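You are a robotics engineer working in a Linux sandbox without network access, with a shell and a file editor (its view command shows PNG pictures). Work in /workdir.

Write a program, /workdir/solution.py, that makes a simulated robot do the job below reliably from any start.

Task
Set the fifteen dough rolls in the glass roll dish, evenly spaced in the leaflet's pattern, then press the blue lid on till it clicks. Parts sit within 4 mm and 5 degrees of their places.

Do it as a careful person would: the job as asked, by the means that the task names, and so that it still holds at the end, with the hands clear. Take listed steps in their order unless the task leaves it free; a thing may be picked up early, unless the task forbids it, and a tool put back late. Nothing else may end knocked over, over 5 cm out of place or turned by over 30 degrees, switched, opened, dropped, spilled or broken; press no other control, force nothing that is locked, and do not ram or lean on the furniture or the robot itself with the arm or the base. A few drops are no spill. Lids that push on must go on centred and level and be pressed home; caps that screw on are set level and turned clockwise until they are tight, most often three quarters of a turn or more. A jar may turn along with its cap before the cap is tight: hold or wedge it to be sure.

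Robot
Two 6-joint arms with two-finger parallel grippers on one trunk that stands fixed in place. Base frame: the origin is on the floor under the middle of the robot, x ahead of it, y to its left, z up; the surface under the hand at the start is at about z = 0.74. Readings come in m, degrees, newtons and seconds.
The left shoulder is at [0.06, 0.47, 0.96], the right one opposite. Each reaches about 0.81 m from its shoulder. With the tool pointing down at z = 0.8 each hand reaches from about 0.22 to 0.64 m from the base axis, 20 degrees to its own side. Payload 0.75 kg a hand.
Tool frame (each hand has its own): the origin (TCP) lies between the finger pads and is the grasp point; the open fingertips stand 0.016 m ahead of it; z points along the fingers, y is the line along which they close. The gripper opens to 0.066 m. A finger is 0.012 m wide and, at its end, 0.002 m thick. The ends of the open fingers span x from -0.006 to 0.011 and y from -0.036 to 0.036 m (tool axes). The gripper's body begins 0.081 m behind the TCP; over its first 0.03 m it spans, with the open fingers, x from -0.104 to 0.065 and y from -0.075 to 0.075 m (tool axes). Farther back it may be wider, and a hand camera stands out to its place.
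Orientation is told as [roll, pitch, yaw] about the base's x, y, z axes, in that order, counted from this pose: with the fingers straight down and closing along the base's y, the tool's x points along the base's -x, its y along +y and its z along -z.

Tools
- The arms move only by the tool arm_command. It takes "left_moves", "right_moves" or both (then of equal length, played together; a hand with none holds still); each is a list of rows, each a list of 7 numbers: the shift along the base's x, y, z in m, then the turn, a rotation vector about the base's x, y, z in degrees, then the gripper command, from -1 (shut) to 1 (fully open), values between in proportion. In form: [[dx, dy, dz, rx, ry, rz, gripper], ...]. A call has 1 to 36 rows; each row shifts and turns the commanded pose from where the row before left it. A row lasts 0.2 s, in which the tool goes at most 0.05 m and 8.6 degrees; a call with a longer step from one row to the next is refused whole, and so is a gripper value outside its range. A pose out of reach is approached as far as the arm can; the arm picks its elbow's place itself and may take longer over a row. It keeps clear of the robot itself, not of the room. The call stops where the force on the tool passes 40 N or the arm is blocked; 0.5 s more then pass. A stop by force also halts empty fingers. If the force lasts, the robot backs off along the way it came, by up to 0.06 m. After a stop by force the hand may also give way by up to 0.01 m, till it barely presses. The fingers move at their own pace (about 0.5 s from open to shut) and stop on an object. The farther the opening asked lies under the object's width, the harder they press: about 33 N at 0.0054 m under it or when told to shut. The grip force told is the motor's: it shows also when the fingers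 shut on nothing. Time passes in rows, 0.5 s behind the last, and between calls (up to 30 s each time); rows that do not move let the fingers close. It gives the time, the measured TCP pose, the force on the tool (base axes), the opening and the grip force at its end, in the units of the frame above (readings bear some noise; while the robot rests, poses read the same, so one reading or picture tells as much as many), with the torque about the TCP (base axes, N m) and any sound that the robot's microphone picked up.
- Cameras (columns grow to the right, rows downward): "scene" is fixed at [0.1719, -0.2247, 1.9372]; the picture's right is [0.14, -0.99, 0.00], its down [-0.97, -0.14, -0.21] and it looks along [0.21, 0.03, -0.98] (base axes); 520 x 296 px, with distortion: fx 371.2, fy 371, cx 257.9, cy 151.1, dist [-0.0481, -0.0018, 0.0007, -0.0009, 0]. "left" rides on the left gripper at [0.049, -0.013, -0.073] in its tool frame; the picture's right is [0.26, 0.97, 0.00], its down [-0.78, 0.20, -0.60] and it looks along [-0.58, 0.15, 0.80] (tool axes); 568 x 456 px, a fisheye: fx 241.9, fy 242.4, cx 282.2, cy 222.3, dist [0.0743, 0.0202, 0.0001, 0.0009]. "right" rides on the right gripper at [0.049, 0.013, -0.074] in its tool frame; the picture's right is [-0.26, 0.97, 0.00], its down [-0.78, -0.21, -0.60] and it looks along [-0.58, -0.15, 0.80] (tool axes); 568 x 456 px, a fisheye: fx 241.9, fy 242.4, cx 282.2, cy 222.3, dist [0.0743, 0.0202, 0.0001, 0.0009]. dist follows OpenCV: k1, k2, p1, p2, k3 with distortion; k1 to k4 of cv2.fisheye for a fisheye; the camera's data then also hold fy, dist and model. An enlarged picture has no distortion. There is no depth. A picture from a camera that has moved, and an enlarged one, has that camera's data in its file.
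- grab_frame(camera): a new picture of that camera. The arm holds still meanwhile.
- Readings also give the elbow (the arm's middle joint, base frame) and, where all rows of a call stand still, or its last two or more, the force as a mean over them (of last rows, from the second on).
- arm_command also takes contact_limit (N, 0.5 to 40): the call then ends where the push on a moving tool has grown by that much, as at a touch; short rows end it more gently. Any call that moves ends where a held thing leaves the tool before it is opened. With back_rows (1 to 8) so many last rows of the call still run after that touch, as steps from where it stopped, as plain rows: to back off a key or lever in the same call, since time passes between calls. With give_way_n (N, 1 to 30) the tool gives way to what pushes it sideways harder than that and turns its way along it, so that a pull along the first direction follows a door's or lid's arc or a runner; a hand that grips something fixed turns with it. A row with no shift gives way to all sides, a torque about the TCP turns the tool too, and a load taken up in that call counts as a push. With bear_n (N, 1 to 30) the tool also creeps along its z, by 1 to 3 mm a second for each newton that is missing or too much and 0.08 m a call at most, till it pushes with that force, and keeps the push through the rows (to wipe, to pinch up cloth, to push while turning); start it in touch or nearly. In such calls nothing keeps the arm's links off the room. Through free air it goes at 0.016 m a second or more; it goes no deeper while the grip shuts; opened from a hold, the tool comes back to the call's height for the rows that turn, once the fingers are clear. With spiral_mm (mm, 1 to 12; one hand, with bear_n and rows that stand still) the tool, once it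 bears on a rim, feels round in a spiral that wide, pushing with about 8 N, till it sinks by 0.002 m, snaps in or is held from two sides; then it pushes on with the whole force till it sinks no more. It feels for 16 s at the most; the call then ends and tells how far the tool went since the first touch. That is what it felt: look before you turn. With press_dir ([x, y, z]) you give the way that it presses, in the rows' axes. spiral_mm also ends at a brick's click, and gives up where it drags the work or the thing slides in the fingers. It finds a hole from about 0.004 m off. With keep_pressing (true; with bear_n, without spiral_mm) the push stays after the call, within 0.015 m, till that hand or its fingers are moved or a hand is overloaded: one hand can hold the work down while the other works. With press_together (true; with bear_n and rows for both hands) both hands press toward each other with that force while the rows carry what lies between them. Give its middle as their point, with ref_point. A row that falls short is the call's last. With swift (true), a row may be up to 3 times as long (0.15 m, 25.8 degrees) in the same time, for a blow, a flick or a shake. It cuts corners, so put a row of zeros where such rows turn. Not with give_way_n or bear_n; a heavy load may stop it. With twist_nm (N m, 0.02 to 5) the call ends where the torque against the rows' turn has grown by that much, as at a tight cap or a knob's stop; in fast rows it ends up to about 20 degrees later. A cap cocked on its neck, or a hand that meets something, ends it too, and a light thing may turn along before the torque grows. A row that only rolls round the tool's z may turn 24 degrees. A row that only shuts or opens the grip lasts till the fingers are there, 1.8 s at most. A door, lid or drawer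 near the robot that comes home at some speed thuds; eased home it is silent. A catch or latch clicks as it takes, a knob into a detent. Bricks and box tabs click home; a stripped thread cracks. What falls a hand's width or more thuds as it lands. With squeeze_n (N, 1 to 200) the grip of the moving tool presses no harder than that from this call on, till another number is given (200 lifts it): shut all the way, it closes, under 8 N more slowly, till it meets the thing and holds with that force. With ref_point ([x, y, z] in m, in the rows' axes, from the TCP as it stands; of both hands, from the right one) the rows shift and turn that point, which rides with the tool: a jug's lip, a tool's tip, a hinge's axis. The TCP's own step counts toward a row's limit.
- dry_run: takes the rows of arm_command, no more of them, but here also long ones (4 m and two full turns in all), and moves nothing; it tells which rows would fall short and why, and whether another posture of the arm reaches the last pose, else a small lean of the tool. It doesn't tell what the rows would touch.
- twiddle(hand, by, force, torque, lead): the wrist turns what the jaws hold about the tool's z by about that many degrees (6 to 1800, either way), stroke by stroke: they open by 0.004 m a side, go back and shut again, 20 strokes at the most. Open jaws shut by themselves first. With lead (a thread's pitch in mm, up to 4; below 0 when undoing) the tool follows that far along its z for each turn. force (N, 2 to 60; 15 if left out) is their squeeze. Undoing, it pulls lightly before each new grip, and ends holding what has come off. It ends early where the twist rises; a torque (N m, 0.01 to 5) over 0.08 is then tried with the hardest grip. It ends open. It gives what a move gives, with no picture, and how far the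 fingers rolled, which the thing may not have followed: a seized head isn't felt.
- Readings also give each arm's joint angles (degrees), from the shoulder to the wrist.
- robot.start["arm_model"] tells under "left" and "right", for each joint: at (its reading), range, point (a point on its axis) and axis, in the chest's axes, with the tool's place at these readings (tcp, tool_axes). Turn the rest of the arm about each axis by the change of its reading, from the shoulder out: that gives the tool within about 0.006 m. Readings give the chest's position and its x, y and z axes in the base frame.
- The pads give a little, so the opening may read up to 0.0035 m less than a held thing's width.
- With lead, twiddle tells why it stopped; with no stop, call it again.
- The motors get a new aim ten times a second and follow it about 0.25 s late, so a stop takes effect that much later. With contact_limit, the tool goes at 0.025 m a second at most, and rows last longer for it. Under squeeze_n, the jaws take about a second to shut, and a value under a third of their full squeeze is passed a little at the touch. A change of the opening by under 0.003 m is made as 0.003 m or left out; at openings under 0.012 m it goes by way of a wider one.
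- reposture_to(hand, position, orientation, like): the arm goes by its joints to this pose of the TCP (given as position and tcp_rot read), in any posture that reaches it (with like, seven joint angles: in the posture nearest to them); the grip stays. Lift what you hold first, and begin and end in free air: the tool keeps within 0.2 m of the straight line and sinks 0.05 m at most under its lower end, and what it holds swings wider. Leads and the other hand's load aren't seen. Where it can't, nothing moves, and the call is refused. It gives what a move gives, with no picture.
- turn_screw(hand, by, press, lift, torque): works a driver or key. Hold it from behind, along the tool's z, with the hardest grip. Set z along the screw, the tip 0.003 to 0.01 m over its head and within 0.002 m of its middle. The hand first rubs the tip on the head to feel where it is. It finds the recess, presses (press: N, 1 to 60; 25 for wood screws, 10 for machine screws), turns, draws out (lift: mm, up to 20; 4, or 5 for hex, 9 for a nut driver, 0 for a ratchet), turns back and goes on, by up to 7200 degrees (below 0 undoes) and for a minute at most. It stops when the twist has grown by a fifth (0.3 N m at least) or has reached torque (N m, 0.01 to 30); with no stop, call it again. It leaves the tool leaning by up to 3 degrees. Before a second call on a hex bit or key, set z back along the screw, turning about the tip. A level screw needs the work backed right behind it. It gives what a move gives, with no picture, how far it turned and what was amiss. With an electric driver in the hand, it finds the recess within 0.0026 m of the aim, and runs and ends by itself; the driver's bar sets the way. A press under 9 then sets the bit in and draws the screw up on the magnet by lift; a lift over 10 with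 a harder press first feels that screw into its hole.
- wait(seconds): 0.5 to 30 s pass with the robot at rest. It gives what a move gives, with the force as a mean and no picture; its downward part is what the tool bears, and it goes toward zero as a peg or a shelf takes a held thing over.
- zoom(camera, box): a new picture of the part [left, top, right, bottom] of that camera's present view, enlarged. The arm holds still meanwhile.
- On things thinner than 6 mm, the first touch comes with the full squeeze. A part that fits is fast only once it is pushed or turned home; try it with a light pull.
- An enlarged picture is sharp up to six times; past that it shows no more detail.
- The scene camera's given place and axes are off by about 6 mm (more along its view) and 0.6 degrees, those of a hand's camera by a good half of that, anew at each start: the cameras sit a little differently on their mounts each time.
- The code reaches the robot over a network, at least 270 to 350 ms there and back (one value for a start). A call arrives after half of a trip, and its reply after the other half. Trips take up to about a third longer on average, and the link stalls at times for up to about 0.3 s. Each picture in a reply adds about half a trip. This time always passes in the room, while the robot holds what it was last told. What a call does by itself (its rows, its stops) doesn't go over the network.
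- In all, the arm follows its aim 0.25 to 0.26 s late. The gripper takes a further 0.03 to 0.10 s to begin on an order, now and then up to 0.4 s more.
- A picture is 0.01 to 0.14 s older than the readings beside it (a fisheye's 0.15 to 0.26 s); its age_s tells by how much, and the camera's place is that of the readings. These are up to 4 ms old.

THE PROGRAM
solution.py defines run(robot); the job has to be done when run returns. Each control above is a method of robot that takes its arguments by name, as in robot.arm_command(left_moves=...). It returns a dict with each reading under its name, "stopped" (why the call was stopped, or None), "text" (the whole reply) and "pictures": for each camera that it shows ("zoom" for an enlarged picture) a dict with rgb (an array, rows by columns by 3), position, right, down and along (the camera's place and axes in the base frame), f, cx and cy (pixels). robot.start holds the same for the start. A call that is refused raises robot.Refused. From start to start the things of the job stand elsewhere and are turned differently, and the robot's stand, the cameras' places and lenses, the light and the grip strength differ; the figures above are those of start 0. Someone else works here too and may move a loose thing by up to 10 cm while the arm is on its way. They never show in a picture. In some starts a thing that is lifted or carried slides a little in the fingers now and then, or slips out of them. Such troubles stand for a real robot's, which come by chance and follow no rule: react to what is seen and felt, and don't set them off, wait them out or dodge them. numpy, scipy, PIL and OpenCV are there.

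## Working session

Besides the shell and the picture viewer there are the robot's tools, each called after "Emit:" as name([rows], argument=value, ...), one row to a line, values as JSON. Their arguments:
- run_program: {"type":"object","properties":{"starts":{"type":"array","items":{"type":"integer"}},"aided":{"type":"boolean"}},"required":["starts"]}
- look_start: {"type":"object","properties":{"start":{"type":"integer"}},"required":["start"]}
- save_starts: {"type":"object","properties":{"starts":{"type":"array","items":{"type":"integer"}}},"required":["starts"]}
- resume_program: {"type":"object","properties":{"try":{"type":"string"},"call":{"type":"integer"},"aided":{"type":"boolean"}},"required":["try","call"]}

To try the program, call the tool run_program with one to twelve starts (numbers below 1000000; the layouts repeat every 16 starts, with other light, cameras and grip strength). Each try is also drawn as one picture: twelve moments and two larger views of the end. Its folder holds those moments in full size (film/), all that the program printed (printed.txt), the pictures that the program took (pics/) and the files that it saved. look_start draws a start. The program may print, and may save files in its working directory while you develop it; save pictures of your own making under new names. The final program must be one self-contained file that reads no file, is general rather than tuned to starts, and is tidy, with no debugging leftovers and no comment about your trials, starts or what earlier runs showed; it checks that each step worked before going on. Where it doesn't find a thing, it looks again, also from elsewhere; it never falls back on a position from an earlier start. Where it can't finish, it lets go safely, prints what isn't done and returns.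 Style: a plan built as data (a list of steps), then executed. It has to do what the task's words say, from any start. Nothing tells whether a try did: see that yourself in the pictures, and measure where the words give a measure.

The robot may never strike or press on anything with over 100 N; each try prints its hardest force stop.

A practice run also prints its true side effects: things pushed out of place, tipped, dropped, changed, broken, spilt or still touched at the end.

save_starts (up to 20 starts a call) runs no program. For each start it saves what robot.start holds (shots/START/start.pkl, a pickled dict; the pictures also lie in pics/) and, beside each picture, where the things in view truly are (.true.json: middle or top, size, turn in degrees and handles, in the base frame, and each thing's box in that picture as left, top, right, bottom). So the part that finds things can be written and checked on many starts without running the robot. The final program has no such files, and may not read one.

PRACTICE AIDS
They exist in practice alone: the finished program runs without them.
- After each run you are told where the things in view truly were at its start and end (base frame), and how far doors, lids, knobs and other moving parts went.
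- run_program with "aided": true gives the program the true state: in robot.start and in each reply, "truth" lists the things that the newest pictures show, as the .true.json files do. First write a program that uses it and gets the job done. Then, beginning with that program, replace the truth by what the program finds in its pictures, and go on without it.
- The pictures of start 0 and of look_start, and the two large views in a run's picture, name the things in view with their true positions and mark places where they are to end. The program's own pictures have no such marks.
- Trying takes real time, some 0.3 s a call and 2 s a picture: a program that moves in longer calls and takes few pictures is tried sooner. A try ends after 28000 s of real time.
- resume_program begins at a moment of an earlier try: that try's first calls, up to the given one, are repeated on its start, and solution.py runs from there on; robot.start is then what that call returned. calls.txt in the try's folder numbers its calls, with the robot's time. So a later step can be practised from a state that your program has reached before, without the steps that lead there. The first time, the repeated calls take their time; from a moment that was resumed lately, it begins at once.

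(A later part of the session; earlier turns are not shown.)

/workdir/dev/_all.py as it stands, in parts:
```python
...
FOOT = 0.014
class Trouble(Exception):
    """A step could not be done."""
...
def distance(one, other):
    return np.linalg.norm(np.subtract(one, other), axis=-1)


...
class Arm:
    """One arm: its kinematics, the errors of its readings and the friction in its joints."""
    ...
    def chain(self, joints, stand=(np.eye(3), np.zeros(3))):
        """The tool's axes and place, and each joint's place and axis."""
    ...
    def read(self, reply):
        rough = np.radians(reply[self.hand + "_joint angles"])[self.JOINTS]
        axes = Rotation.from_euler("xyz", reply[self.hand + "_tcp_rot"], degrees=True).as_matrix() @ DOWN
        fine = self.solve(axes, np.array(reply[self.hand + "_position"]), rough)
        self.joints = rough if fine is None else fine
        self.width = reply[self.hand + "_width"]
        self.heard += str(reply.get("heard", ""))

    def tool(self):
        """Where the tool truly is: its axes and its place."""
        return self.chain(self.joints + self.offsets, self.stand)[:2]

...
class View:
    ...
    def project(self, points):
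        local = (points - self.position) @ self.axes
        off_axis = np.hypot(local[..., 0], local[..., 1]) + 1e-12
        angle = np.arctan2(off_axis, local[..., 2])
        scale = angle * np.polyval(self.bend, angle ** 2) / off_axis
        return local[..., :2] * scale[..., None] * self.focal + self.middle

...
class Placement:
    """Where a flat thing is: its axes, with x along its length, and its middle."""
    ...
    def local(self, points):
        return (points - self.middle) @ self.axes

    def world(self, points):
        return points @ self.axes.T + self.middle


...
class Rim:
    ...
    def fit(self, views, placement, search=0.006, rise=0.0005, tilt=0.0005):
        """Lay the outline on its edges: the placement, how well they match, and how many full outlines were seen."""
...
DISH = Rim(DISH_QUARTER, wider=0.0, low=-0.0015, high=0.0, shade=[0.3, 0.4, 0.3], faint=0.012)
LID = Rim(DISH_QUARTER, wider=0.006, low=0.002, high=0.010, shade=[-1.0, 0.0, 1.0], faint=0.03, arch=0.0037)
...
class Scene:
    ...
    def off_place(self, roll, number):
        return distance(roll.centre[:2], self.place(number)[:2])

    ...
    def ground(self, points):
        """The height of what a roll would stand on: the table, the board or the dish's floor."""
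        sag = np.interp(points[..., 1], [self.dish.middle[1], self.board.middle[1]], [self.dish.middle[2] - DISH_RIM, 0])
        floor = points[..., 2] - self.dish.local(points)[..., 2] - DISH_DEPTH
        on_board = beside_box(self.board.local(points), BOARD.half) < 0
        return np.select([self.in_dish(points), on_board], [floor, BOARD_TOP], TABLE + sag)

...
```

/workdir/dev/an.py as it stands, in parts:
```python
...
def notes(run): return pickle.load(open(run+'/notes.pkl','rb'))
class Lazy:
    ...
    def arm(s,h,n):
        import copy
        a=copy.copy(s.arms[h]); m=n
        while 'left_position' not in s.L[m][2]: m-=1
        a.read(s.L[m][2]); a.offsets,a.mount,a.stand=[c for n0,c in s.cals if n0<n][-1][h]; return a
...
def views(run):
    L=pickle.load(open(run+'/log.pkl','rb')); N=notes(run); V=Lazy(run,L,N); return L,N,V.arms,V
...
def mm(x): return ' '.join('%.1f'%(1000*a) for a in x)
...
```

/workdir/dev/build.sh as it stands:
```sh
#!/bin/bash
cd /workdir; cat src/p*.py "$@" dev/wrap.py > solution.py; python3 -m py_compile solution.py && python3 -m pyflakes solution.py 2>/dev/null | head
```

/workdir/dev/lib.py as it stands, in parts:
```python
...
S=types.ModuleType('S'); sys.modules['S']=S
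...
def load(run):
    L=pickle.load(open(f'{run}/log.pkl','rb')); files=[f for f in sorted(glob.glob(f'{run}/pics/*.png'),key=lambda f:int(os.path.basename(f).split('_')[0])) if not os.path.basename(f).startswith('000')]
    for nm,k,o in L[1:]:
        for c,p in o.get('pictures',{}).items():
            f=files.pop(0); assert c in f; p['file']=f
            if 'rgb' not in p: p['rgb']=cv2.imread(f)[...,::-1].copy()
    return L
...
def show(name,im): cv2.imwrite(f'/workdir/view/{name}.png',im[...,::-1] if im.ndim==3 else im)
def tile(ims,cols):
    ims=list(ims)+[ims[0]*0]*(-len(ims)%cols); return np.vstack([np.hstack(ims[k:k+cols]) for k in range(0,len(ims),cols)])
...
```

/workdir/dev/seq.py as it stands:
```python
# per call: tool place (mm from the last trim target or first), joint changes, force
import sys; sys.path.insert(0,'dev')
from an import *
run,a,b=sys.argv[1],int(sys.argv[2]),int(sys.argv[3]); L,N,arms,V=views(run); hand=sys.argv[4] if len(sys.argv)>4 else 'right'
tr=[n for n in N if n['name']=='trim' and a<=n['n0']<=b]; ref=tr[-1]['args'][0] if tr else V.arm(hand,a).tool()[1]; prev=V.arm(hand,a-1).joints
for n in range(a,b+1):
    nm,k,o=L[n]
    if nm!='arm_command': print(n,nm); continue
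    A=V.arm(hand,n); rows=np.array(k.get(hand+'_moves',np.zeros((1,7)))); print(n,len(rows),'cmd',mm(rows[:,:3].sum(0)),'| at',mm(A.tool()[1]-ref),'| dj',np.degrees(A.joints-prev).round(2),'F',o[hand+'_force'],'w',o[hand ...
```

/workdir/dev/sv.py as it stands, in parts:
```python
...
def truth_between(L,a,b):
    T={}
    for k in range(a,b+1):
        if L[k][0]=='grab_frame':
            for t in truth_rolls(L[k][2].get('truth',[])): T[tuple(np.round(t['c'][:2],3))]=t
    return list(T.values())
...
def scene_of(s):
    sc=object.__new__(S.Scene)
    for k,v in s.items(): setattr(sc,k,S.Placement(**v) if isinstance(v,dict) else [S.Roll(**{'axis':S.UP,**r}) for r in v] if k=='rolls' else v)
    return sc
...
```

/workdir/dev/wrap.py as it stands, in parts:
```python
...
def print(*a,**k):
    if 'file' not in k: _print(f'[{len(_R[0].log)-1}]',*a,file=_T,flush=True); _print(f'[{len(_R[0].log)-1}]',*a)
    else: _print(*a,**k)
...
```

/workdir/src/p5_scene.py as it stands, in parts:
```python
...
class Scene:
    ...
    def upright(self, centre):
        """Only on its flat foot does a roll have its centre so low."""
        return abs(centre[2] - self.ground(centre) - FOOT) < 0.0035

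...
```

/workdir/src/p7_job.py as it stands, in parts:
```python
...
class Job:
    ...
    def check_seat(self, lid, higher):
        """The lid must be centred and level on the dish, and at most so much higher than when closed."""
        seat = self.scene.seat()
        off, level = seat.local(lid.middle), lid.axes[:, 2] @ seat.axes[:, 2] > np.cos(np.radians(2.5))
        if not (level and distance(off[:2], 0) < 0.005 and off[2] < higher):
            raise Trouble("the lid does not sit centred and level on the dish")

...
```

```bash
cd /workdir && cat > dev/ls.py <<'E'
import sys; sys.path.insert(0,'dev')
from an import *
for run in sys.argv[1:]:
    L,N,arms,V=views(run)
    for n in N:
        if n['name']=='set_lid':
            D=S.Placement(**n['dish']); print(run,n['n0'],n['n1'],n.get('trouble',''),'dish x axis',D.axes[:,0].round(2))
            for m in N:
                if m['name']=='see_held_lid' and n['n0']<m['n0']<=n['n1']:
                    T=[t for k in range(m['n0']-3,m['n1']+1) if L[k][0]=='grab_frame' for t in L[k][2]['truth']]
                    t=[t for t in T if 'lid' in t['name']][-1]; d=[t for k in range(m['n1']-25,m['n1']+1) if L[k][0]=='grab_frame' for t in L[k][2]['truth'] if 'glass' in t['name']][-1]
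                    A=V.arm('right',m['n1']); tool=S.Placement(*A.tool()); 
                    print('   ',m['n1'],'est',mm(m['out']['middle']-D.middle+[0,0,.011]),'rot',np.degrees(Ro.from_matrix(m['out']['axes']).as_euler('xyz')).round(1),'| true',mm(np.array(t['centre'])-d['centre']-[0,0,.044]),t.get('yaw'),t.get('tilt'),d.get('yaw'),'| in hand',mm(tool.local(m['out']['middle'])),'tool',mm(tool.middle-D.middle))
E
timeout 500 python3 dev/ls.py runs/012_start*; python3 dev/seq.py runs/012_start51 536 548
```

```text
runs/012_start48 592 608  dish x axis [ 0.02  1.   -0.  ]
    599 est 1.1 -3.3 27.8 rot [  0.1  -0.3 -91.5] | true 1.0 -5.0 28.0 88.0 0 -91.0 | in hand -0.1 0.1 48.8 tool 1.2 -3.2 65.6
    607 est 0.3 1.9 2.9 rot [ -0.2  -0.5 -91. ] | true 0.0 0.0 2.0 89.0 0 -91.0 | in hand -0.4 -0.1 48.1 tool 0.4 1.4 40.1
runs/012_start49 669 684  dish x axis [-0.03  1.   -0.  ]
    674 est -0.4 2.6 23.0 rot [ -0.4  -1.6 -87.8] | true 1.0 1.0 23.0 91.0 1 -89.0 | in hand -4.4 1.3 56.2 tool 1.3 -1.8 68.1
    683 est -0.6 2.6 1.4 rot [  0.   -0.4 -87.7] | true 1.0 0.0 2.0 90.0 0 -89.0 | in hand -4.8 1.2 56.9 tool 0.6 -3.8 47.2
runs/012_start51 529 546 the lid does not sit centred and level on the dish dish x axis [-0.02  1.    0.  ]
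536 grab_frame
537 5 cmd -0.3 -11.1 -19.6 | at 0.1 0.3 4.8 | dj [-1.71  1.5   1.76  1.25 -2.87 -2.19] F [1.5, 0.3, 1.7] w 0.0155 
538 3 cmd -0.6 0.2 -3.0 | at -0.9 -0.8 2.0 | dj [ 0.22  0.29  0.23 -0.63 -0.2   0.6 ] F [-0.1, 0.4, 1.6] w 0.0155 
539 3 cmd 0.9 0.8 -2.0 | at -0.7 -0.8 -0.7 | dj [ 0.03  0.38  0.06 -0.08 -0.39  0.16] F [-0.7, -1.2, 1.1] w 0.0155 
540 3 cmd 0.7 0.7 0.0 | at -1.0 -0.9 -1.9 | dj [ 0.03  0.17  0.02 -0.03 -0.06  0.03] F [-2.1, -1.2, -0.4] w 0.0155 
541 3 cmd 2.8 2.1 9.7 | at -0.5 0.5 -1.1 | dj [ 0.12 -0.09 -0.05  0.   -0.19 -0.47] F [3.3, 2.8, -4.9] w 0.0155 
542 3 cmd -0.2 -2.2 1.0 | at 1.0 -0.0 1.8 | dj [-0.24 -0.42 -0.04  0.09  0.05 -0.08] F [5.5, 4.2, -5.7] w 0.0155 
543 3 cmd -4.1 -0.1 -10.7 | at -0.7 -0.0 -1.0 | dj [ 0.17  0.38  0.08 -0.02  0.03  0.16] F [-2.1, -1.9, 0.3] w 0.0155 
544 7 cmd 2.6 -0.1 -11.3 | at 0.0 3.0 -9.1 | dj [ 0.11  1.14  0.19  0.51 -1.76 -0.52] F [-1.5, -0.5, 9.9] w 0.0155 
545 grab_frame
546 grab_frame
547 6 cmd 5.0 4.0 27.6 | at 1.1 2.1 3.5 | dj [-0.25 -1.55 -0.65  0.07  2.11 -0.25] F [0.2, 1.1, -6.6] w 0.0155 
548 1 cmd 0.0 0.0 0.0 | at 2.3 2.8 5.0 | dj [ 0.   -0.09 -0.23 -0.05  0.09  0.05] F [1.0, 0.8, -7.3] w 0.0155 Traceback (most recent call last):
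  File "/workdir/dev/ls.py", line 11, in <module>
    t=[t for t in T if 'lid' in t['name']][-1]; d=[t for k in range(m['n1']-25,m['n1']+1) if L[k][0]=='grab_frame' for t in L[k][2]['truth'] if 'glass' in t['name']][-1]
      ~~~~~~~~~~~~~~~~~~~~~~~~~~~~~~~~~~~~^^^^
IndexError: list index out of range
```

```bash
cd /workdir && sed -i "s/t=\[t for t in T if 'lid' in t\['name'\]\]\[-1\]; d=\[t for k in range(m\['n1'\]-25,m\['n1'\]+1)/t=([dict(centre=[0,0,0])]+[t for t in T if 'lid' in t['name']])[-1]; d=[t for k in range(m['n1']-65,m['n1']+1)/" dev/ls.py && timeout 500 python3 dev/ls.py runs/012_start*
```

```text
runs/012_start48 592 608  dish x axis [ 0.02  1.   -0.  ]
    599 est 1.1 -3.3 27.8 rot [  0.1  -0.3 -91.5] | true 1.0 -5.0 28.0 88.0 0 -91.0 | in hand -0.1 0.1 48.8 tool 1.2 -3.2 65.6
    607 est 0.3 1.9 2.9 rot [ -0.2  -0.5 -91. ] | true 0.0 0.0 2.0 89.0 0 -91.0 | in hand -0.4 -0.1 48.1 tool 0.4 1.4 40.1
runs/012_start49 669 684  dish x axis [-0.03  1.   -0.  ]
    674 est -0.4 2.6 23.0 rot [ -0.4  -1.6 -87.8] | true 1.0 1.0 23.0 91.0 1 -89.0 | in hand -4.4 1.3 56.2 tool 1.3 -1.8 68.1
    683 est -0.6 2.6 1.4 rot [  0.   -0.4 -87.7] | true 1.0 0.0 2.0 90.0 0 -89.0 | in hand -4.8 1.2 56.9 tool 0.6 -3.8 47.2
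runs/012_start51 529 546 the lid does not sit centred and level on the dish dish x axis [-0.02  1.    0.  ]
    536 est -1.3 7.8 33.9 rot [  0.7  -0.1 -89. ] | true -357.0 246.0 -811.0 None None -89.0 | in hand -2.6 1.2 47.2 tool -0.1 5.1 70.1
    546 est -1.0 5.3 3.0 rot [  0.3   0.  -89.3] | true -357.0 246.0 -811.0 None None -89.0 | in hand -5.6 1.3 47.3 tool 0.9 -0.9 39.2
runs/012_start51 648 665  dish x axis [-0.02  1.    0.  ]
    655 est -1.3 4.8 30.9 rot [  0.7  -0.  -89.1] | true -357.0 246.0 -811.0 None None -89.0 | in hand -4.2 0.7 48.0 tool -0.5 1.2 67.9
    664 est -1.7 1.9 2.6 rot [  0.3  -0.6 -89.6] | true -357.0 246.0 -811.0 None None -89.0 | in hand -4.7 1.3 47.5 tool 0.4 -2.4 39.1
runs/012_start55 601 617  dish x axis [-0.01  1.    0.  ]
    608 est -2.7 5.6 29.4 rot [  0.3  -0.5 -88.8] | true -365.0 246.0 -811.0 None None -90.0 | in hand -4.8 -0.0 48.9 tool -2.7 0.8 67.3
    616 est -1.5 0.9 2.2 rot [  0.3  -0.5 -90. ] | true -365.0 247.0 -811.0 None None -90.0 | in hand -4.0 0.7 48.5 tool -1.0 -3.5 39.7
runs/012_start58 668 682  dish x axis [ 0.03  1.   -0.  ]
    675 est -4.1 1.8 26.1 rot [ -0.6  -1.4 -91.8] | true -4.0 0.0 25.0 88.0 1 -92.0 | in hand -3.7 0.1 48.9 tool -3.6 -1.1 64.0
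    681 est 0.1 1.3 3.6 rot [  0.1  -0.5 -91.9] | true 0.0 0.0 3.0 88.0 0 -92.0 | in hand -3.6 0.5 49.0 tool 0.2 -2.8 41.5
runs/012_start59 671 689  dish x axis [0.09 1.   0.  ]
    678 est -0.9 3.9 35.4 rot [-0.3 -0.2 85.2] | true -1.0 5.0 34.0 -94.0 1 -95.0 | in hand 0.9 1.3 49.9 tool -0.2 4.7 74.3
    688 est 1.3 0.2 1.4 rot [-0.1  0.2 84.7] | true 1.0 0.0 1.0 -95.0 0 -95.0 | in hand 0.8 0.8 51.0 tool 1.2 0.7 41.5
runs/012_start60 672 688  dish x axis [ 0.03  1.   -0.  ]
    679 est -4.3 1.0 27.1 rot [  0.2  -1.4 -91.9] | true -3.0 -2.0 27.0 88.0 0 -92.0 | in hand -6.2 1.4 49.1 tool -3.0 -4.0 65.3
    687 est -1.0 2.3 2.6 rot [ -0.2  -1.3 -91.4] | true -1.0 -1.0 2.0 88.0 0 -92.0 | in hand -6.7 0.8 48.9 tool -0.2 -4.3 40.5
runs/012_start61 801 817  dish x axis [-0.  1. -0.]
    807 est -4.5 1.2 24.4 rot [-0.1  1.6 89.7] | true -3.0 -1.0 23.0 -91.0 2 -90.0 | in hand 0.4 0.9 51.0 tool -3.3 1.8 64.4
    816 est -1.5 1.5 2.4 rot [-0.4  0.5 89.9] | true 1.0 1.0 1.0 -90.0 0 -90.0 | in hand 1.3 1.3 50.9 tool 0.1 1.4 42.4
runs/012_start63 591 613  dish x axis [ 0.03  1.   -0.  ]
    598 est 4.2 5.6 32.6 rot [-0.2 -0.1 88.3] | true 4.0 4.0 31.0 89.0 1 -92.0 | in hand -4.0 -0.2 48.5 tool 3.8 2.2 70.1
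    612 est 0.5 1.4 2.5 rot [ 0.1  0.8 88.5] | true 0.0 0.0 2.0 89.0 0 -92.0 | in hand -3.6 -0.2 48.5 tool -0.1 -1.7 40.0
runs/012_start66 470 489  dish x axis [0.03 1.   0.  ]
    477 est 2.4 8.2 34.0 rot [  0.4   0.9 -91. ] | true 3.0 4.0 33.0 89.0 1 -92.0 | in hand -5.5 1.1 46.4 tool 3.1 2.6 69.4
    488 est -0.3 3.8 2.7 rot [  0.4   0.5 -91.6] | true 0.0 0.0 2.0 88.0 0 -92.0 | in hand -5.7 1.8 46.2 tool 1.2 -1.8 37.9
runs/012_start68 439 457  dish x axis [-0.  1.  0.]
    446 est 3.6 6.5 33.6 rot [-0.5  0.1 89.5] | true 4.0 5.0 32.0 89.0 1 -90.0 | in hand -2.1 1.0 49.5 tool 4.2 4.4 72.1
    456 est -0.4 2.3 2.2 rot [-0.2  0.4 89.7] | true 1.0 0.0 2.0 90.0 0 -90.0 | in hand -2.6 1.1 49.9 tool 0.4 -0.6 41.1
runs/012_start70 536 555  dish x axis [-0.06  1.   -0.  ]
    543 est 1.4 9.3 32.9 rot [-0.4 -0.2 93.5] | true -333.0 300.0 -811.0 None None -86.0 | in hand -0.3 1.4 49.4 tool 1.8 8.2 71.3
    554 est 0.8 0.7 1.2 rot [-0.1  0.5 93.5] | true -333.0 300.0 -811.0 None None -86.0 | in hand 0.3 0.7 50.6 tool 0.6 -0.0 40.8
```

```bash
cd /workdir && cat dev/ov.py dev/lib.py | head -90; cat > dev/lb.py <<'E'
import sys; sys.path.insert(0,'dev')
from an import *
import pickle
data=[]
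for run in sys.argv[1:]:
    L,N,arms,V=views(run)
    for n in N:
        if n['name']=='set_lid':
            D=S.Placement(**n['dish']); m=[m for m in N if m['name']=='see_held_lid' and n['n0']<m['n0']<=n['n1']][-1]
            vl,vr=V[m['n1']-1],V[m['n1']]
            lid=S.Placement(m['out']['axes'],D.world([0,0,-.011+.002])); s=run[5:]
            for nm,vs in ('L',[vl]),('R',[vr]),('both',[vl,vr]):
                p,match,rings=S.LID.fit(vs,lid,0.006,rise=0.0005,tilt=0.002); s+=f" | {nm} {mm(p.middle-lid.middle)} m{match:.2f} r{rings:.2f}"
            print(s)
E
timeout 500 python3 dev/lb.py runs/012_start*
```

```text
import sys; sys.path.insert(0,'dev')
from an import *
def overlay(v,N):
    im=v.rgb.copy(); im[v.clear==0]=(im[v.clear==0]*0.75).astype(np.uint8)
    d=[n for n in N if 'dish' in n and n['n1']<=v.n]
    if d:
        P=S.Placement(**d[-1]['dish'])
        for p in v.project(P.world(S.DISH.points[::2])): cv2.circle(im,tuple(p.round().astype(int).tolist()),1,(0,255,255),-1)
    for n in N:
        cs=[]
        if n['n0']==v.n and n['name']=='see_roll': cs=[(n['args'][1]['centre'],(255,0,0)),(n['after'][1]['centre'],(0,255,0))]
        if n['n0']==v.n and n['name']=='see_held' and 'out' in n: cs=[(v.tool_point+v.tool_axes@n['out'],(0,255,0))]
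        for c,col in cs:
            r,s=S.facing(v,c,24); t=S.RADIUS/S.distance(c,v.position)
            for p in v.project(c+S.RADIUS*(r*np.sqrt(1-t*t)-t*s)): cv2.circle(im,tuple(p.round().astype(int).tolist()),1,col,-1)
    cv2.putText(im,str(v.n),(5,20),0,0.7,(255,255,0),2); return im
if __name__=='__main__':
    L,N,arms,V=views(sys.argv[1]); show('a',tile([overlay(V[int(n)],N) for n in sys.argv[2:]],3))
import glob,pickle,sys,types,os
import numpy as np,cv2
np.set_printoptions(precision=4,suppress=True,linewidth=200)
S=types.ModuleType('S'); sys.modules['S']=S
exec(compile(''.join(open(f).read() for f in sorted(glob.glob('/workdir/src/p*.py'))),'/workdir/dev/_all.py','exec'),S.__dict__)
open('/workdir/dev/_all.py','w').write(''.join(open(f).read() for f in sorted(glob.glob('/workdir/src/p*.py'))))
def load(run):
    L=pickle.load(open(f'{run}/log.pkl','rb')); files=[f for f in sorted(glob.glob(f'{run}/pics/*.png'),key=lambda f:int(os.path.basename(f).split('_')[0])) if not os.path.basename(f).startswith('000')]
    for nm,k,o in L[1:]:
        for c,p in o.get('pictures',{}).items():
            f=files.pop(0); assert c in f; p['file']=f
            if 'rgb' not in p: p['rgb']=cv2.imread(f)[...,::-1].copy()
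    return L
def replay(L):
    rb=types.SimpleNamespace(start=L[0][2]); arms={h:S.Arm(rb,h) for h in('left','right')}; V=[]
    for n,(nm,k,o) in enumerate(L):
        if 'left_position' in o:
            for a in arms.values(): a.read(o)
        for c,p in o.get('pictures',{}).items():
            if c in arms and n: v=S.View(p,arms[c]); v.tag=nm; v.file=p['file']; v.n=n; v.truth=o.get('truth'); V.append(v)
    return arms,V
def show(name,im): cv2.imwrite(f'/workdir/view/{name}.png',im[...,::-1] if im.ndim==3 else im)
def tile(ims,cols):
    ims=list(ims)+[ims[0]*0]*(-len(ims)%cols); return np.vstack([np.hstack(ims[k:k+cols]) for k in range(0,len(ims),cols)])
def settled(run,n=20,force=False):
    L=load(run); arms,V=replay(L); f=f'{run}/cal.pkl'
    if force or not os.path.exists(f):
        np.save(f'{run}/points.npy',S.calibrate(list(arms.values()),V[:n])); pickle.dump({h:(a.offsets,a.mount,a.stand) for h,a in arms.items()},open(f,'wb'))
    for h,(o,m,st) in pickle.load(open(f,'rb')).items(): arms[h].offsets,arms[h].mount,arms[h].stand=o,m,st
    for v in V: v.settle()
    return L,arms,V
def ortho(v,c,yaw,z,hx,hy,res):
    a,b=np.meshgrid(np.arange(-hx,hx,res),np.arange(hy,-hy,-res)); cs,sn=np.cos(np.radians(yaw)),np.sin(np.radians(yaw))
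    X=np.stack([c[0]+a*cs-b*sn,c[1]+a*sn+b*cs,a*0+z],-1); uv=v.project(X).astype(np.float32)
    return cv2.remap(v.rgb,uv[...,0],uv[...,1],cv2.INTER_CUBIC)
def tri(vs,pxs):
    A=np.zeros((3,3));b=np.zeros(3)
    for v,p in zip(vs,pxs):
        d=v.rays(np.array(p,float)); M=np.eye(3)-np.outer(d,d); A+=M; b+=M@v.position
    return np.linalg.solve(A,b)

from scipy.spatial.transform import Rotation as Ro
def truth_rolls(T):
    return [dict(t,kind=t['name'].split()[0],c=np.array(t['centre'])-[0,0,0.004*np.cos(np.radians(t['tilt']))]) for t in T if 'dough' in t['name']]
def align(V,T):
    """rigid map truth -> my frame"""
    A=np.array([t['c'] for t in T if not t['tilt']]); C=np.array([S.fit_roll(V,c,0.009,0.004)[0] for c in A]); w=np.ones(len(A))
    for _ in range(4):
        ma,mc=np.average(A,0,w),np.average(C,0,w); R=Ro.align_vectors(C-mc,A-ma,weights=w)[0].as_matrix(); sh=mc-R@ma; w=1/(1+(np.linalg.norm(A@R.T+sh-C,axis=1)/0.002)**2)
    return R,sh
def dataset(pat='runs/007_*'):
    out=[]
    for run in sorted(glob.glob(pat)):
        L,arms,V=settled(run); T=truth_rolls(L[0][2]['truth']); f=run+'/align.pkl'
        if not os.path.exists(f): pickle.dump(align(V[:20],T),open(f,'wb'))
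        R,sh=pickle.load(open(f,'rb'))
        for t in T: t['p']=R@t['c']+sh
        out.append(types.SimpleNamespace(run=run,L=L,arms=arms,V=V,T=T,R=R,sh=sh))
    return out
def crop(v,c,half=0.04,n=160):
    d=S.unit(c-v.position); u=S.unit(np.cross(d,S.UP)); w=np.cross(d,u); g=np.linspace(-half,half,n)
    return cv2.remap(v.rgb,v.project(c+g[None,:,None]*u+g[:,None,None]*w).astype(np.float32),None,cv2.INTER_CUBIC)
012_start48 | L -0.2 1.4 0.1 m0.72 r0.46 | R -0.2 1.0 0.2 m0.76 r0.28 | both 0.1 1.6 0.4 m0.72 r0.72
012_start49 | L -2.1 3.3 0.0 m0.70 r0.39 | R -0.2 -0.2 -0.1 m0.73 r0.26 | both -0.5 2.9 -0.2 m0.69 r0.64
012_start51 | L -1.4 4.5 0.1 m0.75 r0.54 | R -1.1 -3.2 0.2 m0.75 r0.19 | both -1.1 4.6 0.3 m0.70 r0.72
012_start51 | L -2.0 1.6 0.1 m0.72 r0.51 | R -1.8 1.9 0.1 m0.77 r0.20 | both -1.7 1.7 0.2 m0.74 r0.71
012_start55 | L -1.3 1.0 0.1 m0.75 r0.49 | R -1.6 0.3 0.0 m0.79 r0.17 | both -1.6 0.9 0.1 m0.76 r0.67
012_start58 | L 0.5 0.2 0.1 m0.74 r0.47 | R -0.7 3.1 0.3 m0.64 r0.17 | both 0.4 0.7 0.4 m0.71 r0.65
012_start59 | L 1.4 0.8 0.1 m0.72 r0.50 | R 0.8 -1.9 -0.2 m0.74 r0.21 | both 1.1 0.2 -0.2 m0.72 r0.71
012_start60 | L -1.0 1.7 -0.1 m0.74 r0.47 | R -1.3 3.4 0.2 m0.73 r0.19 | both -0.9 2.2 0.3 m0.72 r0.66
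012_start61 | L -1.7 1.3 0.1 m0.75 r0.49 | R -1.7 -0.9 0.1 m0.76 r0.19 | both -1.6 1.3 0.2 m0.75 r0.68
012_start63 | L 1.1 1.1 0.0 m0.77 r0.51 | R 0.1 1.7 0.2 m0.76 r0.19 | both 0.6 1.3 0.2 m0.76 r0.70
012_start66 | L -1.4 3.1 0.1 m0.69 r0.51 | R -0.6 -0.6 0.2 m0.76 r0.24 | both -0.5 3.3 0.3 m0.71 r0.74
012_start68 | L -1.0 2.1 0.1 m0.74 r0.51 | R -0.5 -0.8 0.1 m0.78 r0.17 | both -0.5 2.1 0.1 m0.74 r0.68
012_start70 | L 1.2 1.2 -0.1 m0.73 r0.50 | R 0.9 -0.8 -0.2 m0.77 r0.25 | both 0.8 0.8 -0.4 m0.74 r0.74
```

```bash
cd /workdir && cat > dev/lb2.py <<'E'
import sys; sys.path.insert(0,'dev')
from an import *
ims=[]
for run in sys.argv[1:]:
    L,N,arms,V=views(run)
    n=[n for n in N if n['name']=='set_lid'][0]
    D=S.Placement(**n['dish']); ms=[m for m in N if m['name']=='see_held_lid' and n['n0']<m['n0']<=n['n1']]
    for m,k in (ms[0],ms[0]['n1']-1),(ms[1],ms[1]['n1']-1),(ms[1],ms[1]['n1']):
        v=V[k]; im=cv2.resize(v.rgb,None,fx=1,fy=1)
        lid=S.Placement(**m['out']) if isinstance(m['out'],dict) else m['out']
        for p in v.project(D.world(S.DISH.points[::2])): cv2.circle(im,tuple(p.round().astype(int).tolist()),0,(0,255,255),-1)
        for p in v.project(lid.world(S.LID.points[::2]+[0,0,.002])): cv2.circle(im,tuple(p.round().astype(int).tolist()),0,(255,0,0),-1)
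        ims.append(im)
show('a',tile(ims,3))
E
timeout 500 python3 dev/lb2.py runs/012_start51 runs/012_start66
```

```text
(no output)
```

View /workdir/view/a.png

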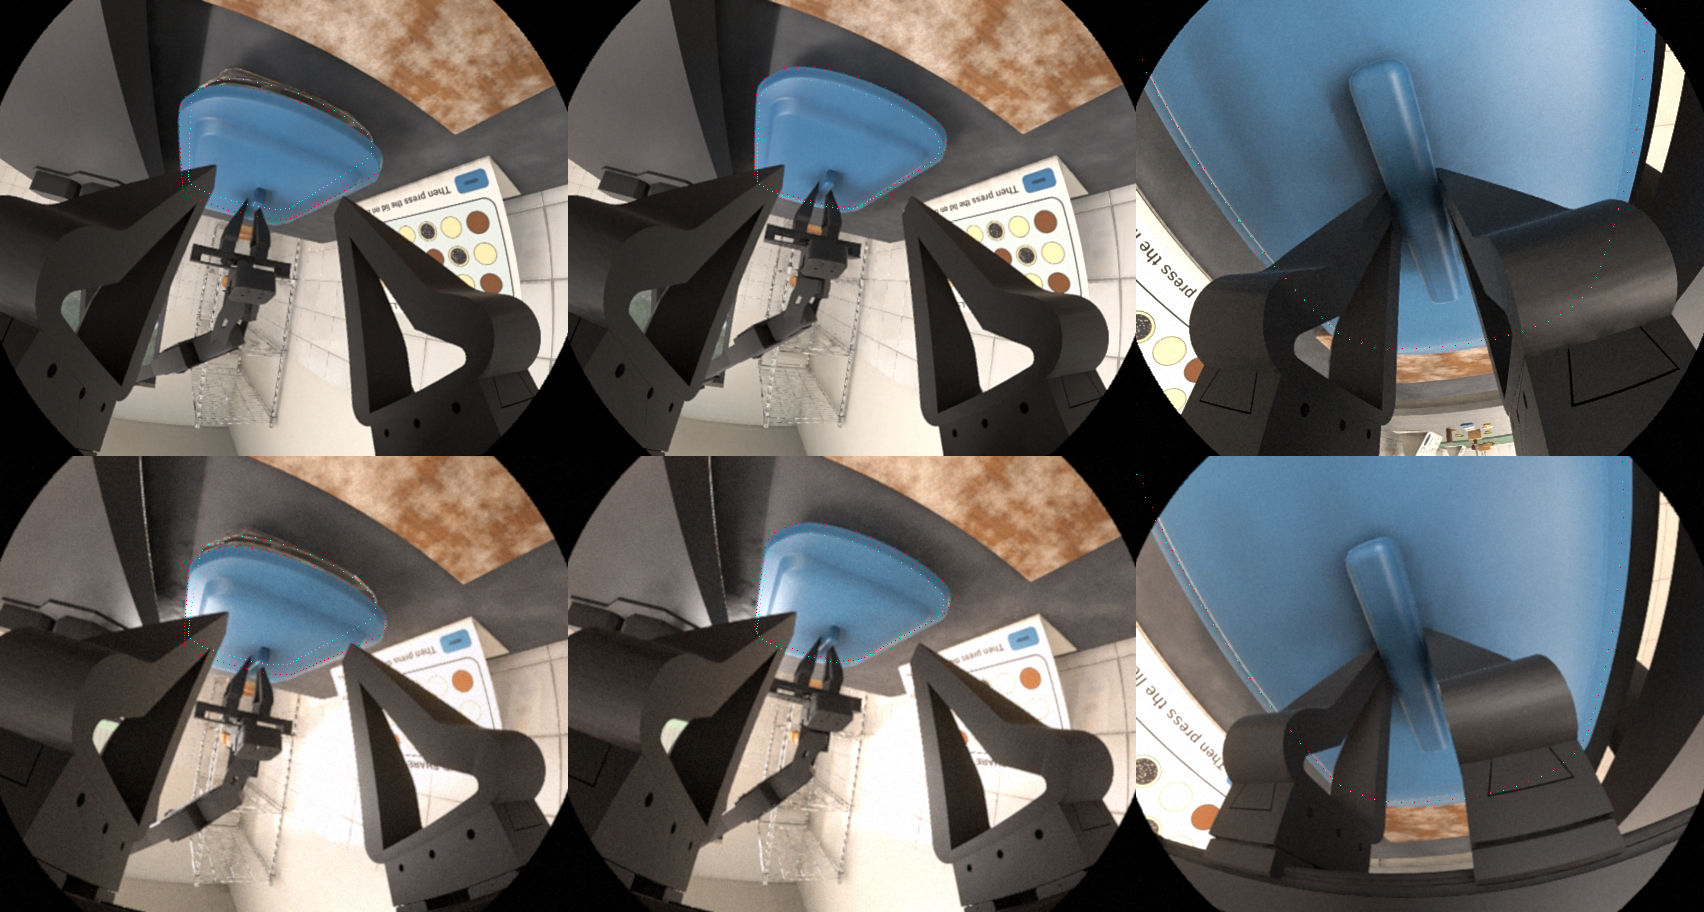

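```bash
cd /workdir && grep -H "Trouble\|stopped\|\[call" runs/01[0-2]_*/trace.txt | grep -v "snap" | cut -c1-220 | head -70
```

```text
runs/010_start14/trace.txt:   [call 1543 arm_command stopped: stopped in row 2 (right hand): the held thing left the tool; the commanded pose is now the measured one]
runs/010_start14/trace.txt:   [call 1543] ['stopped in row 2 (right hand): the held thing left the tool; the commanded pose is now the measured one']
runs/010_start14/trace.txt:[1543] set roll 1: the left arm was stopped: stopped in row 2 (right hand): the held thing left the tool; the commanded pose is now the measured one
runs/011_start57/trace.txt:[605] Trouble in step 'set roll 12': the right hand does not get to [ 0.443 -0.147  0.767].
runs/011_start57/trace.txt:   [call 1019 arm_command stopped: stopped in row 7 (right hand): the held thing left the tool; the commanded pose is now the measured one]
runs/011_start57/trace.txt:   [call 1019] ['stopped in row 7 (right hand): the held thing left the tool; the commanded pose is now the measured one']
runs/011_start57/trace.txt:[1019] Trouble in step 'set roll 15': the right arm was stopped: stopped in row 7 (right hand): the held thing left the tool; the commanded pose is now the measured one.
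runs/011_start62/trace.txt:[724] Trouble in step 'set roll 15': a poppy roll is not where it was.
runs/012_start48/trace.txt:[160] Trouble in step 'set roll 6': a poppy roll is not where it was.
runs/012_start51/trace.txt:[546] Trouble in step 'lay the lid on the dish': the lid does not sit centred and level on the dish.
runs/012_start55/trace.txt:[124] Trouble in step 'set roll 4': a white roll is not where it was.
runs/012_start58/trace.txt:[76] Trouble in step 'set roll 2': a poppy roll is not where it was.
runs/012_start59/trace.txt:[77] Trouble in step 'set roll 2': a white roll is not where it was.
runs/012_start61/trace.txt:[181] Trouble in step 'set roll 5': a white roll is not where it was.
```

```bash
cd /workdir && cat > dev/hs.py <<'E'
# held offsets per run (slides) and moved rolls
import sys; sys.path.insert(0,'dev')
from an import *
for run in sys.argv[1:]:
    N=notes(run); H=np.array([n['out'] for n in N if n['name']=='see_held' and 'out' in n])*1000
    mv=[np.round(1000*S.distance(n['after'][1]['centre'],n['args'][1]['centre']),1) for n in N if n['name']=='see_roll']
    print(run[5:],'held x',np.percentile(H[:,0],[0,50,100]).round(1),'z',np.percentile(H[:,2],[0,50,90,100]).round(1),'moved',sorted(mv)[-5:])
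E
timeout 300 python3 dev/hs.py runs/011_* runs/012_*; python3 dev/an.py runs/012_start61 -s | grep -B3 -A6 survey | cut -c1-160 | head -60
```

```text
011_start53 held x [-1.9  1.   2.6] z [ 6.3  8.6  9.3 10. ] moved [np.float64(3.8), np.float64(4.0), np.float64(4.7), np.float64(5.2), np.float64(5.3)]
011_start57 held x [-2.3  0.2  4. ] z [ 5.2  7.9  9.  10.4] moved [np.float64(2.8), np.float64(3.1), np.float64(3.5), np.float64(5.1), np.float64(5.2)]
011_start62 held x [-2.9  0.1  4.3] z [ 6.2  8.1  9.6 10.5] moved [np.float64(1.6), np.float64(2.2), np.float64(2.3), np.float64(4.6), np.float64(6.5)]
012_start48 held x [-3.5  0.1  4.6] z [6.  8.  9.2 9.6] moved [np.float64(2.1), np.float64(2.9), np.float64(2.9), np.float64(3.2), np.float64(4.6)]
012_start49 held x [-3.4  0.1  4.9] z [ 6.   8.3 10.  10.4] moved [np.float64(2.1), np.float64(2.3), np.float64(2.5), np.float64(3.8), np.float64(4.0)]
012_start51 held x [-2.4  0.4  2.6] z [ 5.5  8.   9.8 10.6] moved [np.float64(2.2), np.float64(2.4), np.float64(2.6), np.float64(4.4), np.float64(4.7)]
012_start55 held x [-2.9  0.3  2.7] z [4.8 8.1 9.2 9.9] moved [np.float64(1.8), np.float64(1.8), np.float64(2.0), np.float64(2.3), np.float64(5.0)]
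012_start58 held x [-2.   0.4  3.4] z [6.8 8.  9.  9.8] moved [np.float64(2.1), np.float64(2.4), np.float64(2.6), np.float64(3.7), np.float64(4.6)]
012_start59 held x [-1.4  0.6  5.1] z [ 5.4  8.   9.6 10. ] moved [np.float64(3.1), np.float64(3.1), np.float64(3.4), np.float64(3.9), np.float64(4.3)]
012_start60 held x [-2.2  0.9  3.8] z [ 5.4  7.6  9.1 10.2] moved [np.float64(2.1), np.float64(2.2), np.float64(3.0), np.float64(3.2), np.float64(3.4)]
012_start61 held x [-1.5  0.9  4.3] z [ 4.8  8.3  9.3 10.9] moved [np.float64(3.1), np.float64(3.2), np.float64(3.2), np.float64(3.3), np.float64(4.0)]
012_start63 held x [-2.8  0.9  3.6] z [ 6.   8.3  9.7 11.1] moved [np.float64(1.7), np.float64(2.0), np.float64(2.5), np.float64(2.5), np.float64(3.3)]
012_start66 held x [-1.1  0.7  3.7] z [5.9 8.  9.7 9.8] moved [np.float64(1.9), np.float64(2.0), np.float64(2.1), np.float64(2.5), np.float64(3.5)]
012_start68 held x [-0.9  0.9  3.7] z [ 6.2  8.9  9.7 10.8] moved [np.float64(1.1), np.float64(1.2), np.float64(1.4), np.float64(1.6), np.float64(2.3)]
012_start70 held x [-1.9  0.7  3.9] z [ 5.1  8.3  9.3 10.6] moved [np.float64(1.9), np.float64(2.2), np.float64(2.2), np.float64(2.5), np.float64(2.6)]
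0-53 survey  
53-71 carry_to_place  
  53-60 take right rye [0.238 0.044 0.766] [ 11.   9. 131.] 
54-59 close_in  
  60-70 leave right [ 10.   9. 132.] -> [ 0.264 -0.083  0.758] 
71-109 carry_to_place  
  71-85 take right rye [0.22  0.115 0.766] [ 16.  23. 145.] 
--
    181-181 see_roll white moved 0.0 0.0 0.0 !! a white roll is not where it was
181-181 put_down  
181-181 uncover_dish  
181-233 survey  
233-255 carry_to_place  
  233-241 take right white [0.3   0.065 0.766] [ 6. -3. 66.] 
234-240 close_in  
  241-254 leave right [ 7. -1. 85.] -> [ 0.328 -0.084  0.758] 
255-283 carry_to_place  
  255-262 take right white [0.45  0.071 0.766] [ 17. -12.  54.] 
--
691-699 close_in  
700-708 put_on_board  
  700-708 leave right [ 6. -3. 68.] -> [0.275 0.063 0.766] 
708-760 survey  
760-781 carry_to_place  
  760-771 take right poppy [0.271 0.065 0.765] [ 7. -3. 69.] 
761-770 close_in  
  771-780 leave right [ 4. -5. 39.] -> [ 0.392 -0.199  0.758] 
790-801 take_lid  
800-801 see_held_lid  
```

```bash
cd /workdir && python3 dev/an.py runs/012_start61 640 790 | cut -c1-160 | head -70; timeout 300 python3 dev/sv.py runs/012_*
```

```text
    641-641 see_roll rye moved -0.2 -0.0 0.0 
      642-646 trim r err 0.7 1.1 0.3 
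  648-659 leave right [-10. -10. -45.] -> [ 0.392 -0.316  0.759] 
    650-650 see_held 3.2 0.0 10.0 
    650-650 see_dish 328.3 -199.9 794.6 90.03 
      651-651 trim r err 0.6 0.5 2.8 
      652-654 trim r err 0.2 -0.6 -0.2 
    655-655 see_held 2.5 0.0 9.7 
      655-656 trim r err -0.6 -0.7 -0.0 
    660-660 see_roll rye moved -0.4 -0.3 0.0 
660-790 check_pattern  
669-690 carry_to_place  
  669-678 take right poppy [ 0.267 -0.2    0.759] [ 10.   9. 133.] 
670-677 close_in  
    671-671 see_roll poppy moved -1.5 -0.5 -0.0 
      672-674 trim r err -0.1 0.5 -0.1 
    675-675 see_roll poppy moved 0.5 0.2 -0.0 
      676-676 trim r err 0.1 -0.9 0.3 
  678-689 leave right [ 10.  10. 133.] -> [ 0.264 -0.2    0.759] 
    680-680 see_held -0.4 -0.0 6.3 
    680-680 see_dish 328.4 -200.1 794.6 89.94 
      681-681 trim r err -0.1 -0.8 0.7 
      682-684 trim r err -0.4 -0.9 0.1 
    685-685 see_held -1.5 -0.0 7.4 
      685-686 trim r err 0.2 -0.5 -1.0 
    690-690 see_roll poppy moved 0.7 -0.3 -0.0 
690-708 set_aside  
  690-700 take right poppy [ 0.392 -0.2    0.755] [ -9. -10.  49.] 
691-699 close_in  
    692-692 see_roll poppy moved 0.4 0.3 -0.0 
      693-693 trim r err -0.9 -0.8 -1.6 
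    694-694 see_roll poppy moved 0.2 0.1 0.0 
      695-698 trim r err 0.6 0.4 3.7 
700-708 put_on_board  
  700-708 leave right [ 6. -3. 68.] -> [0.275 0.063 0.766] 
    702-702 see_held 1.9 -0.0 8.9 
      703-703 trim r err 0.5 0.6 2.4 
      704-705 trim r err 0.1 -0.2 -0.7 
708-760 survey  
760-781 carry_to_place  
  760-771 take right poppy [0.271 0.065 0.765] [ 7. -3. 69.] 
761-770 close_in  
    762-762 see_roll poppy moved 0.1 0.8 -0.0 
      763-763 trim r err 0.2 -0.2 0.0 
    764-764 see_roll poppy moved -0.3 -1.0 -0.0 
      765-769 trim r err -0.6 -0.2 -1.3 
  771-780 leave right [ 4. -5. 39.] -> [ 0.392 -0.199  0.758] 
    773-773 see_held -0.0 -0.0 8.8 
    773-773 see_dish 328.3 -199.4 794.2 90.05 
      774-775 trim r err -1.0 0.2 3.2 
      776-776 trim r err 0.5 0.3 0.6 
    777-777 see_held 0.6 0.0 8.5 
      777-777 trim r err -0.0 -0.1 0.8 
    781-781 see_roll poppy moved 0.7 2.0 -0.0 
790-801 take_lid  
runs/012_start48 clean surveys 2
runs/012_start49 clean surveys 2
runs/012_start51 clean surveys 2
runs/012_start55 clean surveys 2
runs/012_start58 clean surveys 2
runs/012_start59 clean surveys 2
runs/012_start60 clean surveys 1
runs/012_start61 clean surveys 3
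runs/012_start63 clean surveys 1
runs/012_start66 clean surveys 1
runs/012_start68 clean surveys 1
runs/012_start70 clean surveys 1
```

```bash
cd /workdir && cat > dev/cp.py <<'E'
# last pattern check: estimated offsets against true ones
import sys; sys.path.insert(0,'dev')
from sv import *
allE=[]
for run in sys.argv[1:]:
    L=pickle.load(open(run+'/log.pkl','rb')); N=notes(run)
    n=[x for x in N if x['name']=='check_pattern'][-1]; last=[k for k in range(n['n0'],n['n1']+1) if L[k][0]=='grab_frame'][-4:]
    T=truth_between(L,last[0],last[-1]); D=[t for k in last for t in L[k][2]['truth'] if 'glass' in t['name']][-1]; sc=scene_of(n['scene'])
    tl=np.array([t['c']-np.array(D['centre']) for t in T]); yaw=sc.dish.yaw; yaw_t=np.radians(D['yaw']); dy=(np.degrees(yaw-yaw_t)+90)%180-90
    el=np.array([r.centre-sc.dish.middle for r in sc.rolls]); tl=tl[[np.argmin(S.distance(tl[:,:2],e[:2])) for e in el]]
    d=(el-tl)[:,:2]; 
    # similarity fit
    A=np.vstack([np.c_[np.ones(15),np.zeros(15),-tl[:,1],tl[:,0]],np.c_[np.zeros(15),np.ones(15),tl[:,0],tl[:,1]]]); p=np.linalg.lstsq(A,d.T.ravel(),rcond=None)[0]; res=(d.T.ravel()-A@p).reshape(2,-1).T
    off=[min(sc.off_place(r,k) for k in range(15)) for r in sc.rolls]; z=[r.centre[2]-sc.ground(r.centre)-S.FOOT for r in sc.rolls]
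    print(run[5:],'shift',mm(p[:2]),'rot %.2f scale %.2f%%'%(np.degrees(p[2]),100*p[3]),'yawdiff %.2f'%dy,'res max',mm([S.distance(res,0).max()]),'| est off',mm(sorted(off)[-4:]),'| z',mm(np.percentile(z,[0,50,100])))
E
timeout 300 python3 dev/cp.py runs/011_* runs/012_*
```

```text
011_start53 shift -0.1 0.3 rot -0.02 scale 0.08% yawdiff 0.49 res max 0.7 | est off 1.6 1.8 1.8 2.0 | z -0.4 1.1 2.5
011_start57 shift 0.1 0.2 rot 0.43 scale -0.08% yawdiff 0.66 res max 0.8 | est off 1.4 1.5 1.8 1.9 | z -2.7 1.3 2.5
011_start62 shift 0.4 0.3 rot 0.16 scale 0.13% yawdiff 0.26 res max 1.0 | est off 1.4 1.4 1.9 2.0 | z -1.3 0.6 1.5
012_start48 shift 0.5 0.3 rot -0.31 scale -0.06% yawdiff -0.18 res max 0.9 | est off 1.2 1.3 1.4 1.5 | z -0.1 1.0 1.8
012_start49 shift -0.1 0.0 rot 0.92 scale 0.05% yawdiff 0.59 res max 0.9 | est off 1.5 1.6 2.1 2.2 | z -1.0 0.8 1.8
012_start51 shift 0.4 0.7 rot -0.02 scale 0.12% yawdiff -0.08 res max 1.3 | est off 1.4 1.5 1.6 2.3 | z -1.1 0.7 2.8
012_start55 shift 0.2 0.4 rot 0.06 scale -0.18% yawdiff 0.47 res max 0.9 | est off 1.3 1.8 2.0 2.2 | z -0.6 0.9 2.2
012_start58 shift -0.1 -0.2 rot 0.09 scale -0.01% yawdiff 0.26 res max 0.8 | est off 1.4 1.4 1.5 1.6 | z -1.3 1.0 2.1
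012_start59 shift -0.2 -0.3 rot -0.17 scale -0.26% yawdiff -0.39 res max 0.9 | est off 1.3 1.4 1.7 2.1 | z 0.0 1.4 3.2
012_start60 shift -0.3 0.3 rot 0.43 scale 0.10% yawdiff 0.55 res max 0.7 | est off 1.6 1.8 1.9 2.4 | z -2.0 0.7 1.9
012_start61 shift 0.2 0.1 rot 0.02 scale -0.23% yawdiff 0.04 res max 1.3 | est off 1.6 1.6 1.6 2.2 | z -2.8 1.2 2.6
012_start63 shift 0.0 0.4 rot -0.05 scale -0.03% yawdiff 0.42 res max 0.9 | est off 1.6 1.6 2.0 2.2 | z -2.8 1.4 2.2
012_start66 shift 0.3 0.2 rot 0.02 scale -0.16% yawdiff 0.40 res max 0.5 | est off 1.1 1.6 1.6 1.7 | z -0.8 0.9 2.8
012_start68 shift -0.1 0.3 rot 0.13 scale 0.17% yawdiff 0.04 res max 0.9 | est off 1.2 1.3 1.7 2.2 | z -1.6 0.3 2.4
012_start70 shift 0.0 1.0 rot -0.69 scale -0.17% yawdiff -0.46 res max 1.2 | est off 1.2 1.2 1.4 1.7 | z -2.1 0.6 2.4
```

```bash
cd /workdir && cp -r src dev/src_bak2 && python3 - <<'E'
import re
p='src/p5_scene.py'; s=open(p).read()
s=s.replace("return abs(centre[2] - self.ground(centre) - FOOT) < 0.0035","return centre[2] < self.ground(centre) + FOOT + 0.004")
open(p,'w').write(s)
p='src/p7_job.py'; s=open(p).read()
s=s.replace("if not (level and distance(off[:2], 0) < 0.005 and off[2] < higher):","if not (level and np.all(np.abs(off[:2]) < [0.007, 0.005]) and off[2] < higher):")
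open(p,'w').write(s)
E
cat > dev/drop.py <<'E'

# ---- development only: open the fingers in mid-carry to exercise the recovery
_send=Arm.send; _D={}
def _dropping(self,orders,way=0.0,**options):
    if not _D:
        rng=np.random.default_rng(int(abs(self.robot.start['left_position'][0]*1e4+self.robot.start['right_position'][1]*1e7)))
        _D.update(rng=rng,rolls=sorted(rng.integers(3,45,ROLL_DROPS).tolist()),n=0,lid=LID_DROPS)
    rng=_D['rng']; k=None
    if self.load is not None and self.opening==0 and len(orders)>=7 and not options:
        high=[i for i,o in enumerate(orders[:36]) if self.chain(o+self.offsets,self.stand)[1][2]>0.825]
        if isinstance(self.load,Roll) and high:
            _D['n']+=1
            if _D['rolls'] and _D['n']>=_D['rolls'][0]: _D['rolls'].pop(0); k=high[rng.integers(len(high))]
        elif _D['lid'] and len(orders)>14 and high: _D['lid']-=1; k=int(rng.integers(2,len(orders)-3))
    if k is None: return _send(self,orders,way,**options)
    _send(self,orders[:k+1],way); self.opening=self.width+0.018; _send(self,[self.order]*2); self.opening=0.0; _send(self,[self.order]*2)
    raise Trouble(f'INJECTED drop of {type(self.load).__name__} at {self.tool()[1].round(3)} row {k}/{len(orders)}')
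Arm.send=_dropping
ROLL_DROPS,LID_DROPS=2,1
E
./dev/build.sh dev/drop.py; grep -n "upright" src/*.py
```

```text
src/p1_arm.py:204:    def trim(self, point, across=0.0009, upright=0.001, tries=9):
src/p1_arm.py:210:            error[2] *= abs(error[2]) > upright and (error[2] > 0 or downward < 3)
src/p1_arm.py:220:        if distance(point, self.tool()[1]) > 0.003 + max(across, upright):
src/p5_scene.py:120:                if not self.upright(centre):  # the underside of a roll does not tell its kind
src/p5_scene.py:128:            if not self.upright(roll.centre):
src/p5_scene.py:147:                if roll.kind == kind and self.upright(roll.centre) and self.off_place(roll, number) < self.TOLERANCE}
src/p5_scene.py:164:    def upright(self, centre):
src/p5_scene.py:169:        """Whether a roll has nothing to lean on; such a roll is either upright or tipped over far."""
src/p6_plan.py:54:def upright_carry(scene, arm, roll, goal):
src/p7_job.py:158:        arm.trim(pose[:3], across=0.002, upright=0.004)
src/p7_job.py:162:        arm.trim(pose[:3], across=0.0015, upright=0.002)
src/p7_job.py:168:        if self.scene.upright(roll.centre):
src/p7_job.py:183:        for height, across, upright in (NEAR, 0.0015, 0.004), (drop, 0.0012 if precise else 0.002, 0.001):
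src/p7_job.py:186:            arm.trim(pose[:3], across, upright)
src/p7_job.py:188:            arm.trim(holding(grip, goal + UP * drop, self.see_held(arm.look()))[:3], upright=0.002)
src/p7_job.py:196:        """Set the held roll down on the board: if it stood upright, near the right hand, else well in the open."""
src/p7_job.py:199:        upright = self.scene.upright(arm.load.centre)
src/p7_job.py:200:        spot = free_spot(self.scene, arm.load, [arm, self.right] if upright else [arm])
src/p7_job.py:206:        self.leave(arm, grip, spot, (lowest if upright else RADIUS) - FOOT + DROP)
src/p7_job.py:247:            taking, leaving = upright_carry(scene, arm, roll, scene.place(number))
src/p7_job.py:257:        upright = self.scene.upright(roll.centre)
src/p7_job.py:258:        if upright and self.carry_to_place(roll, 30 if self.scene.in_dish(roll.centre) else 9):
src/p7_job.py:261:            return upright and self.carry_to_place(roll, np.inf)
src/p7_job.py:262:        if upright:
src/p7_job.py:278:                not scene.in_dish(roll.centre), not scene.upright(roll.centre), distance(roll.centre, self.right.shoulder)))
src/p7_job.py:306:            arm.trim(lid_grip(scene.lid, height)[:3], across=0.001, upright=0.0015)
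```

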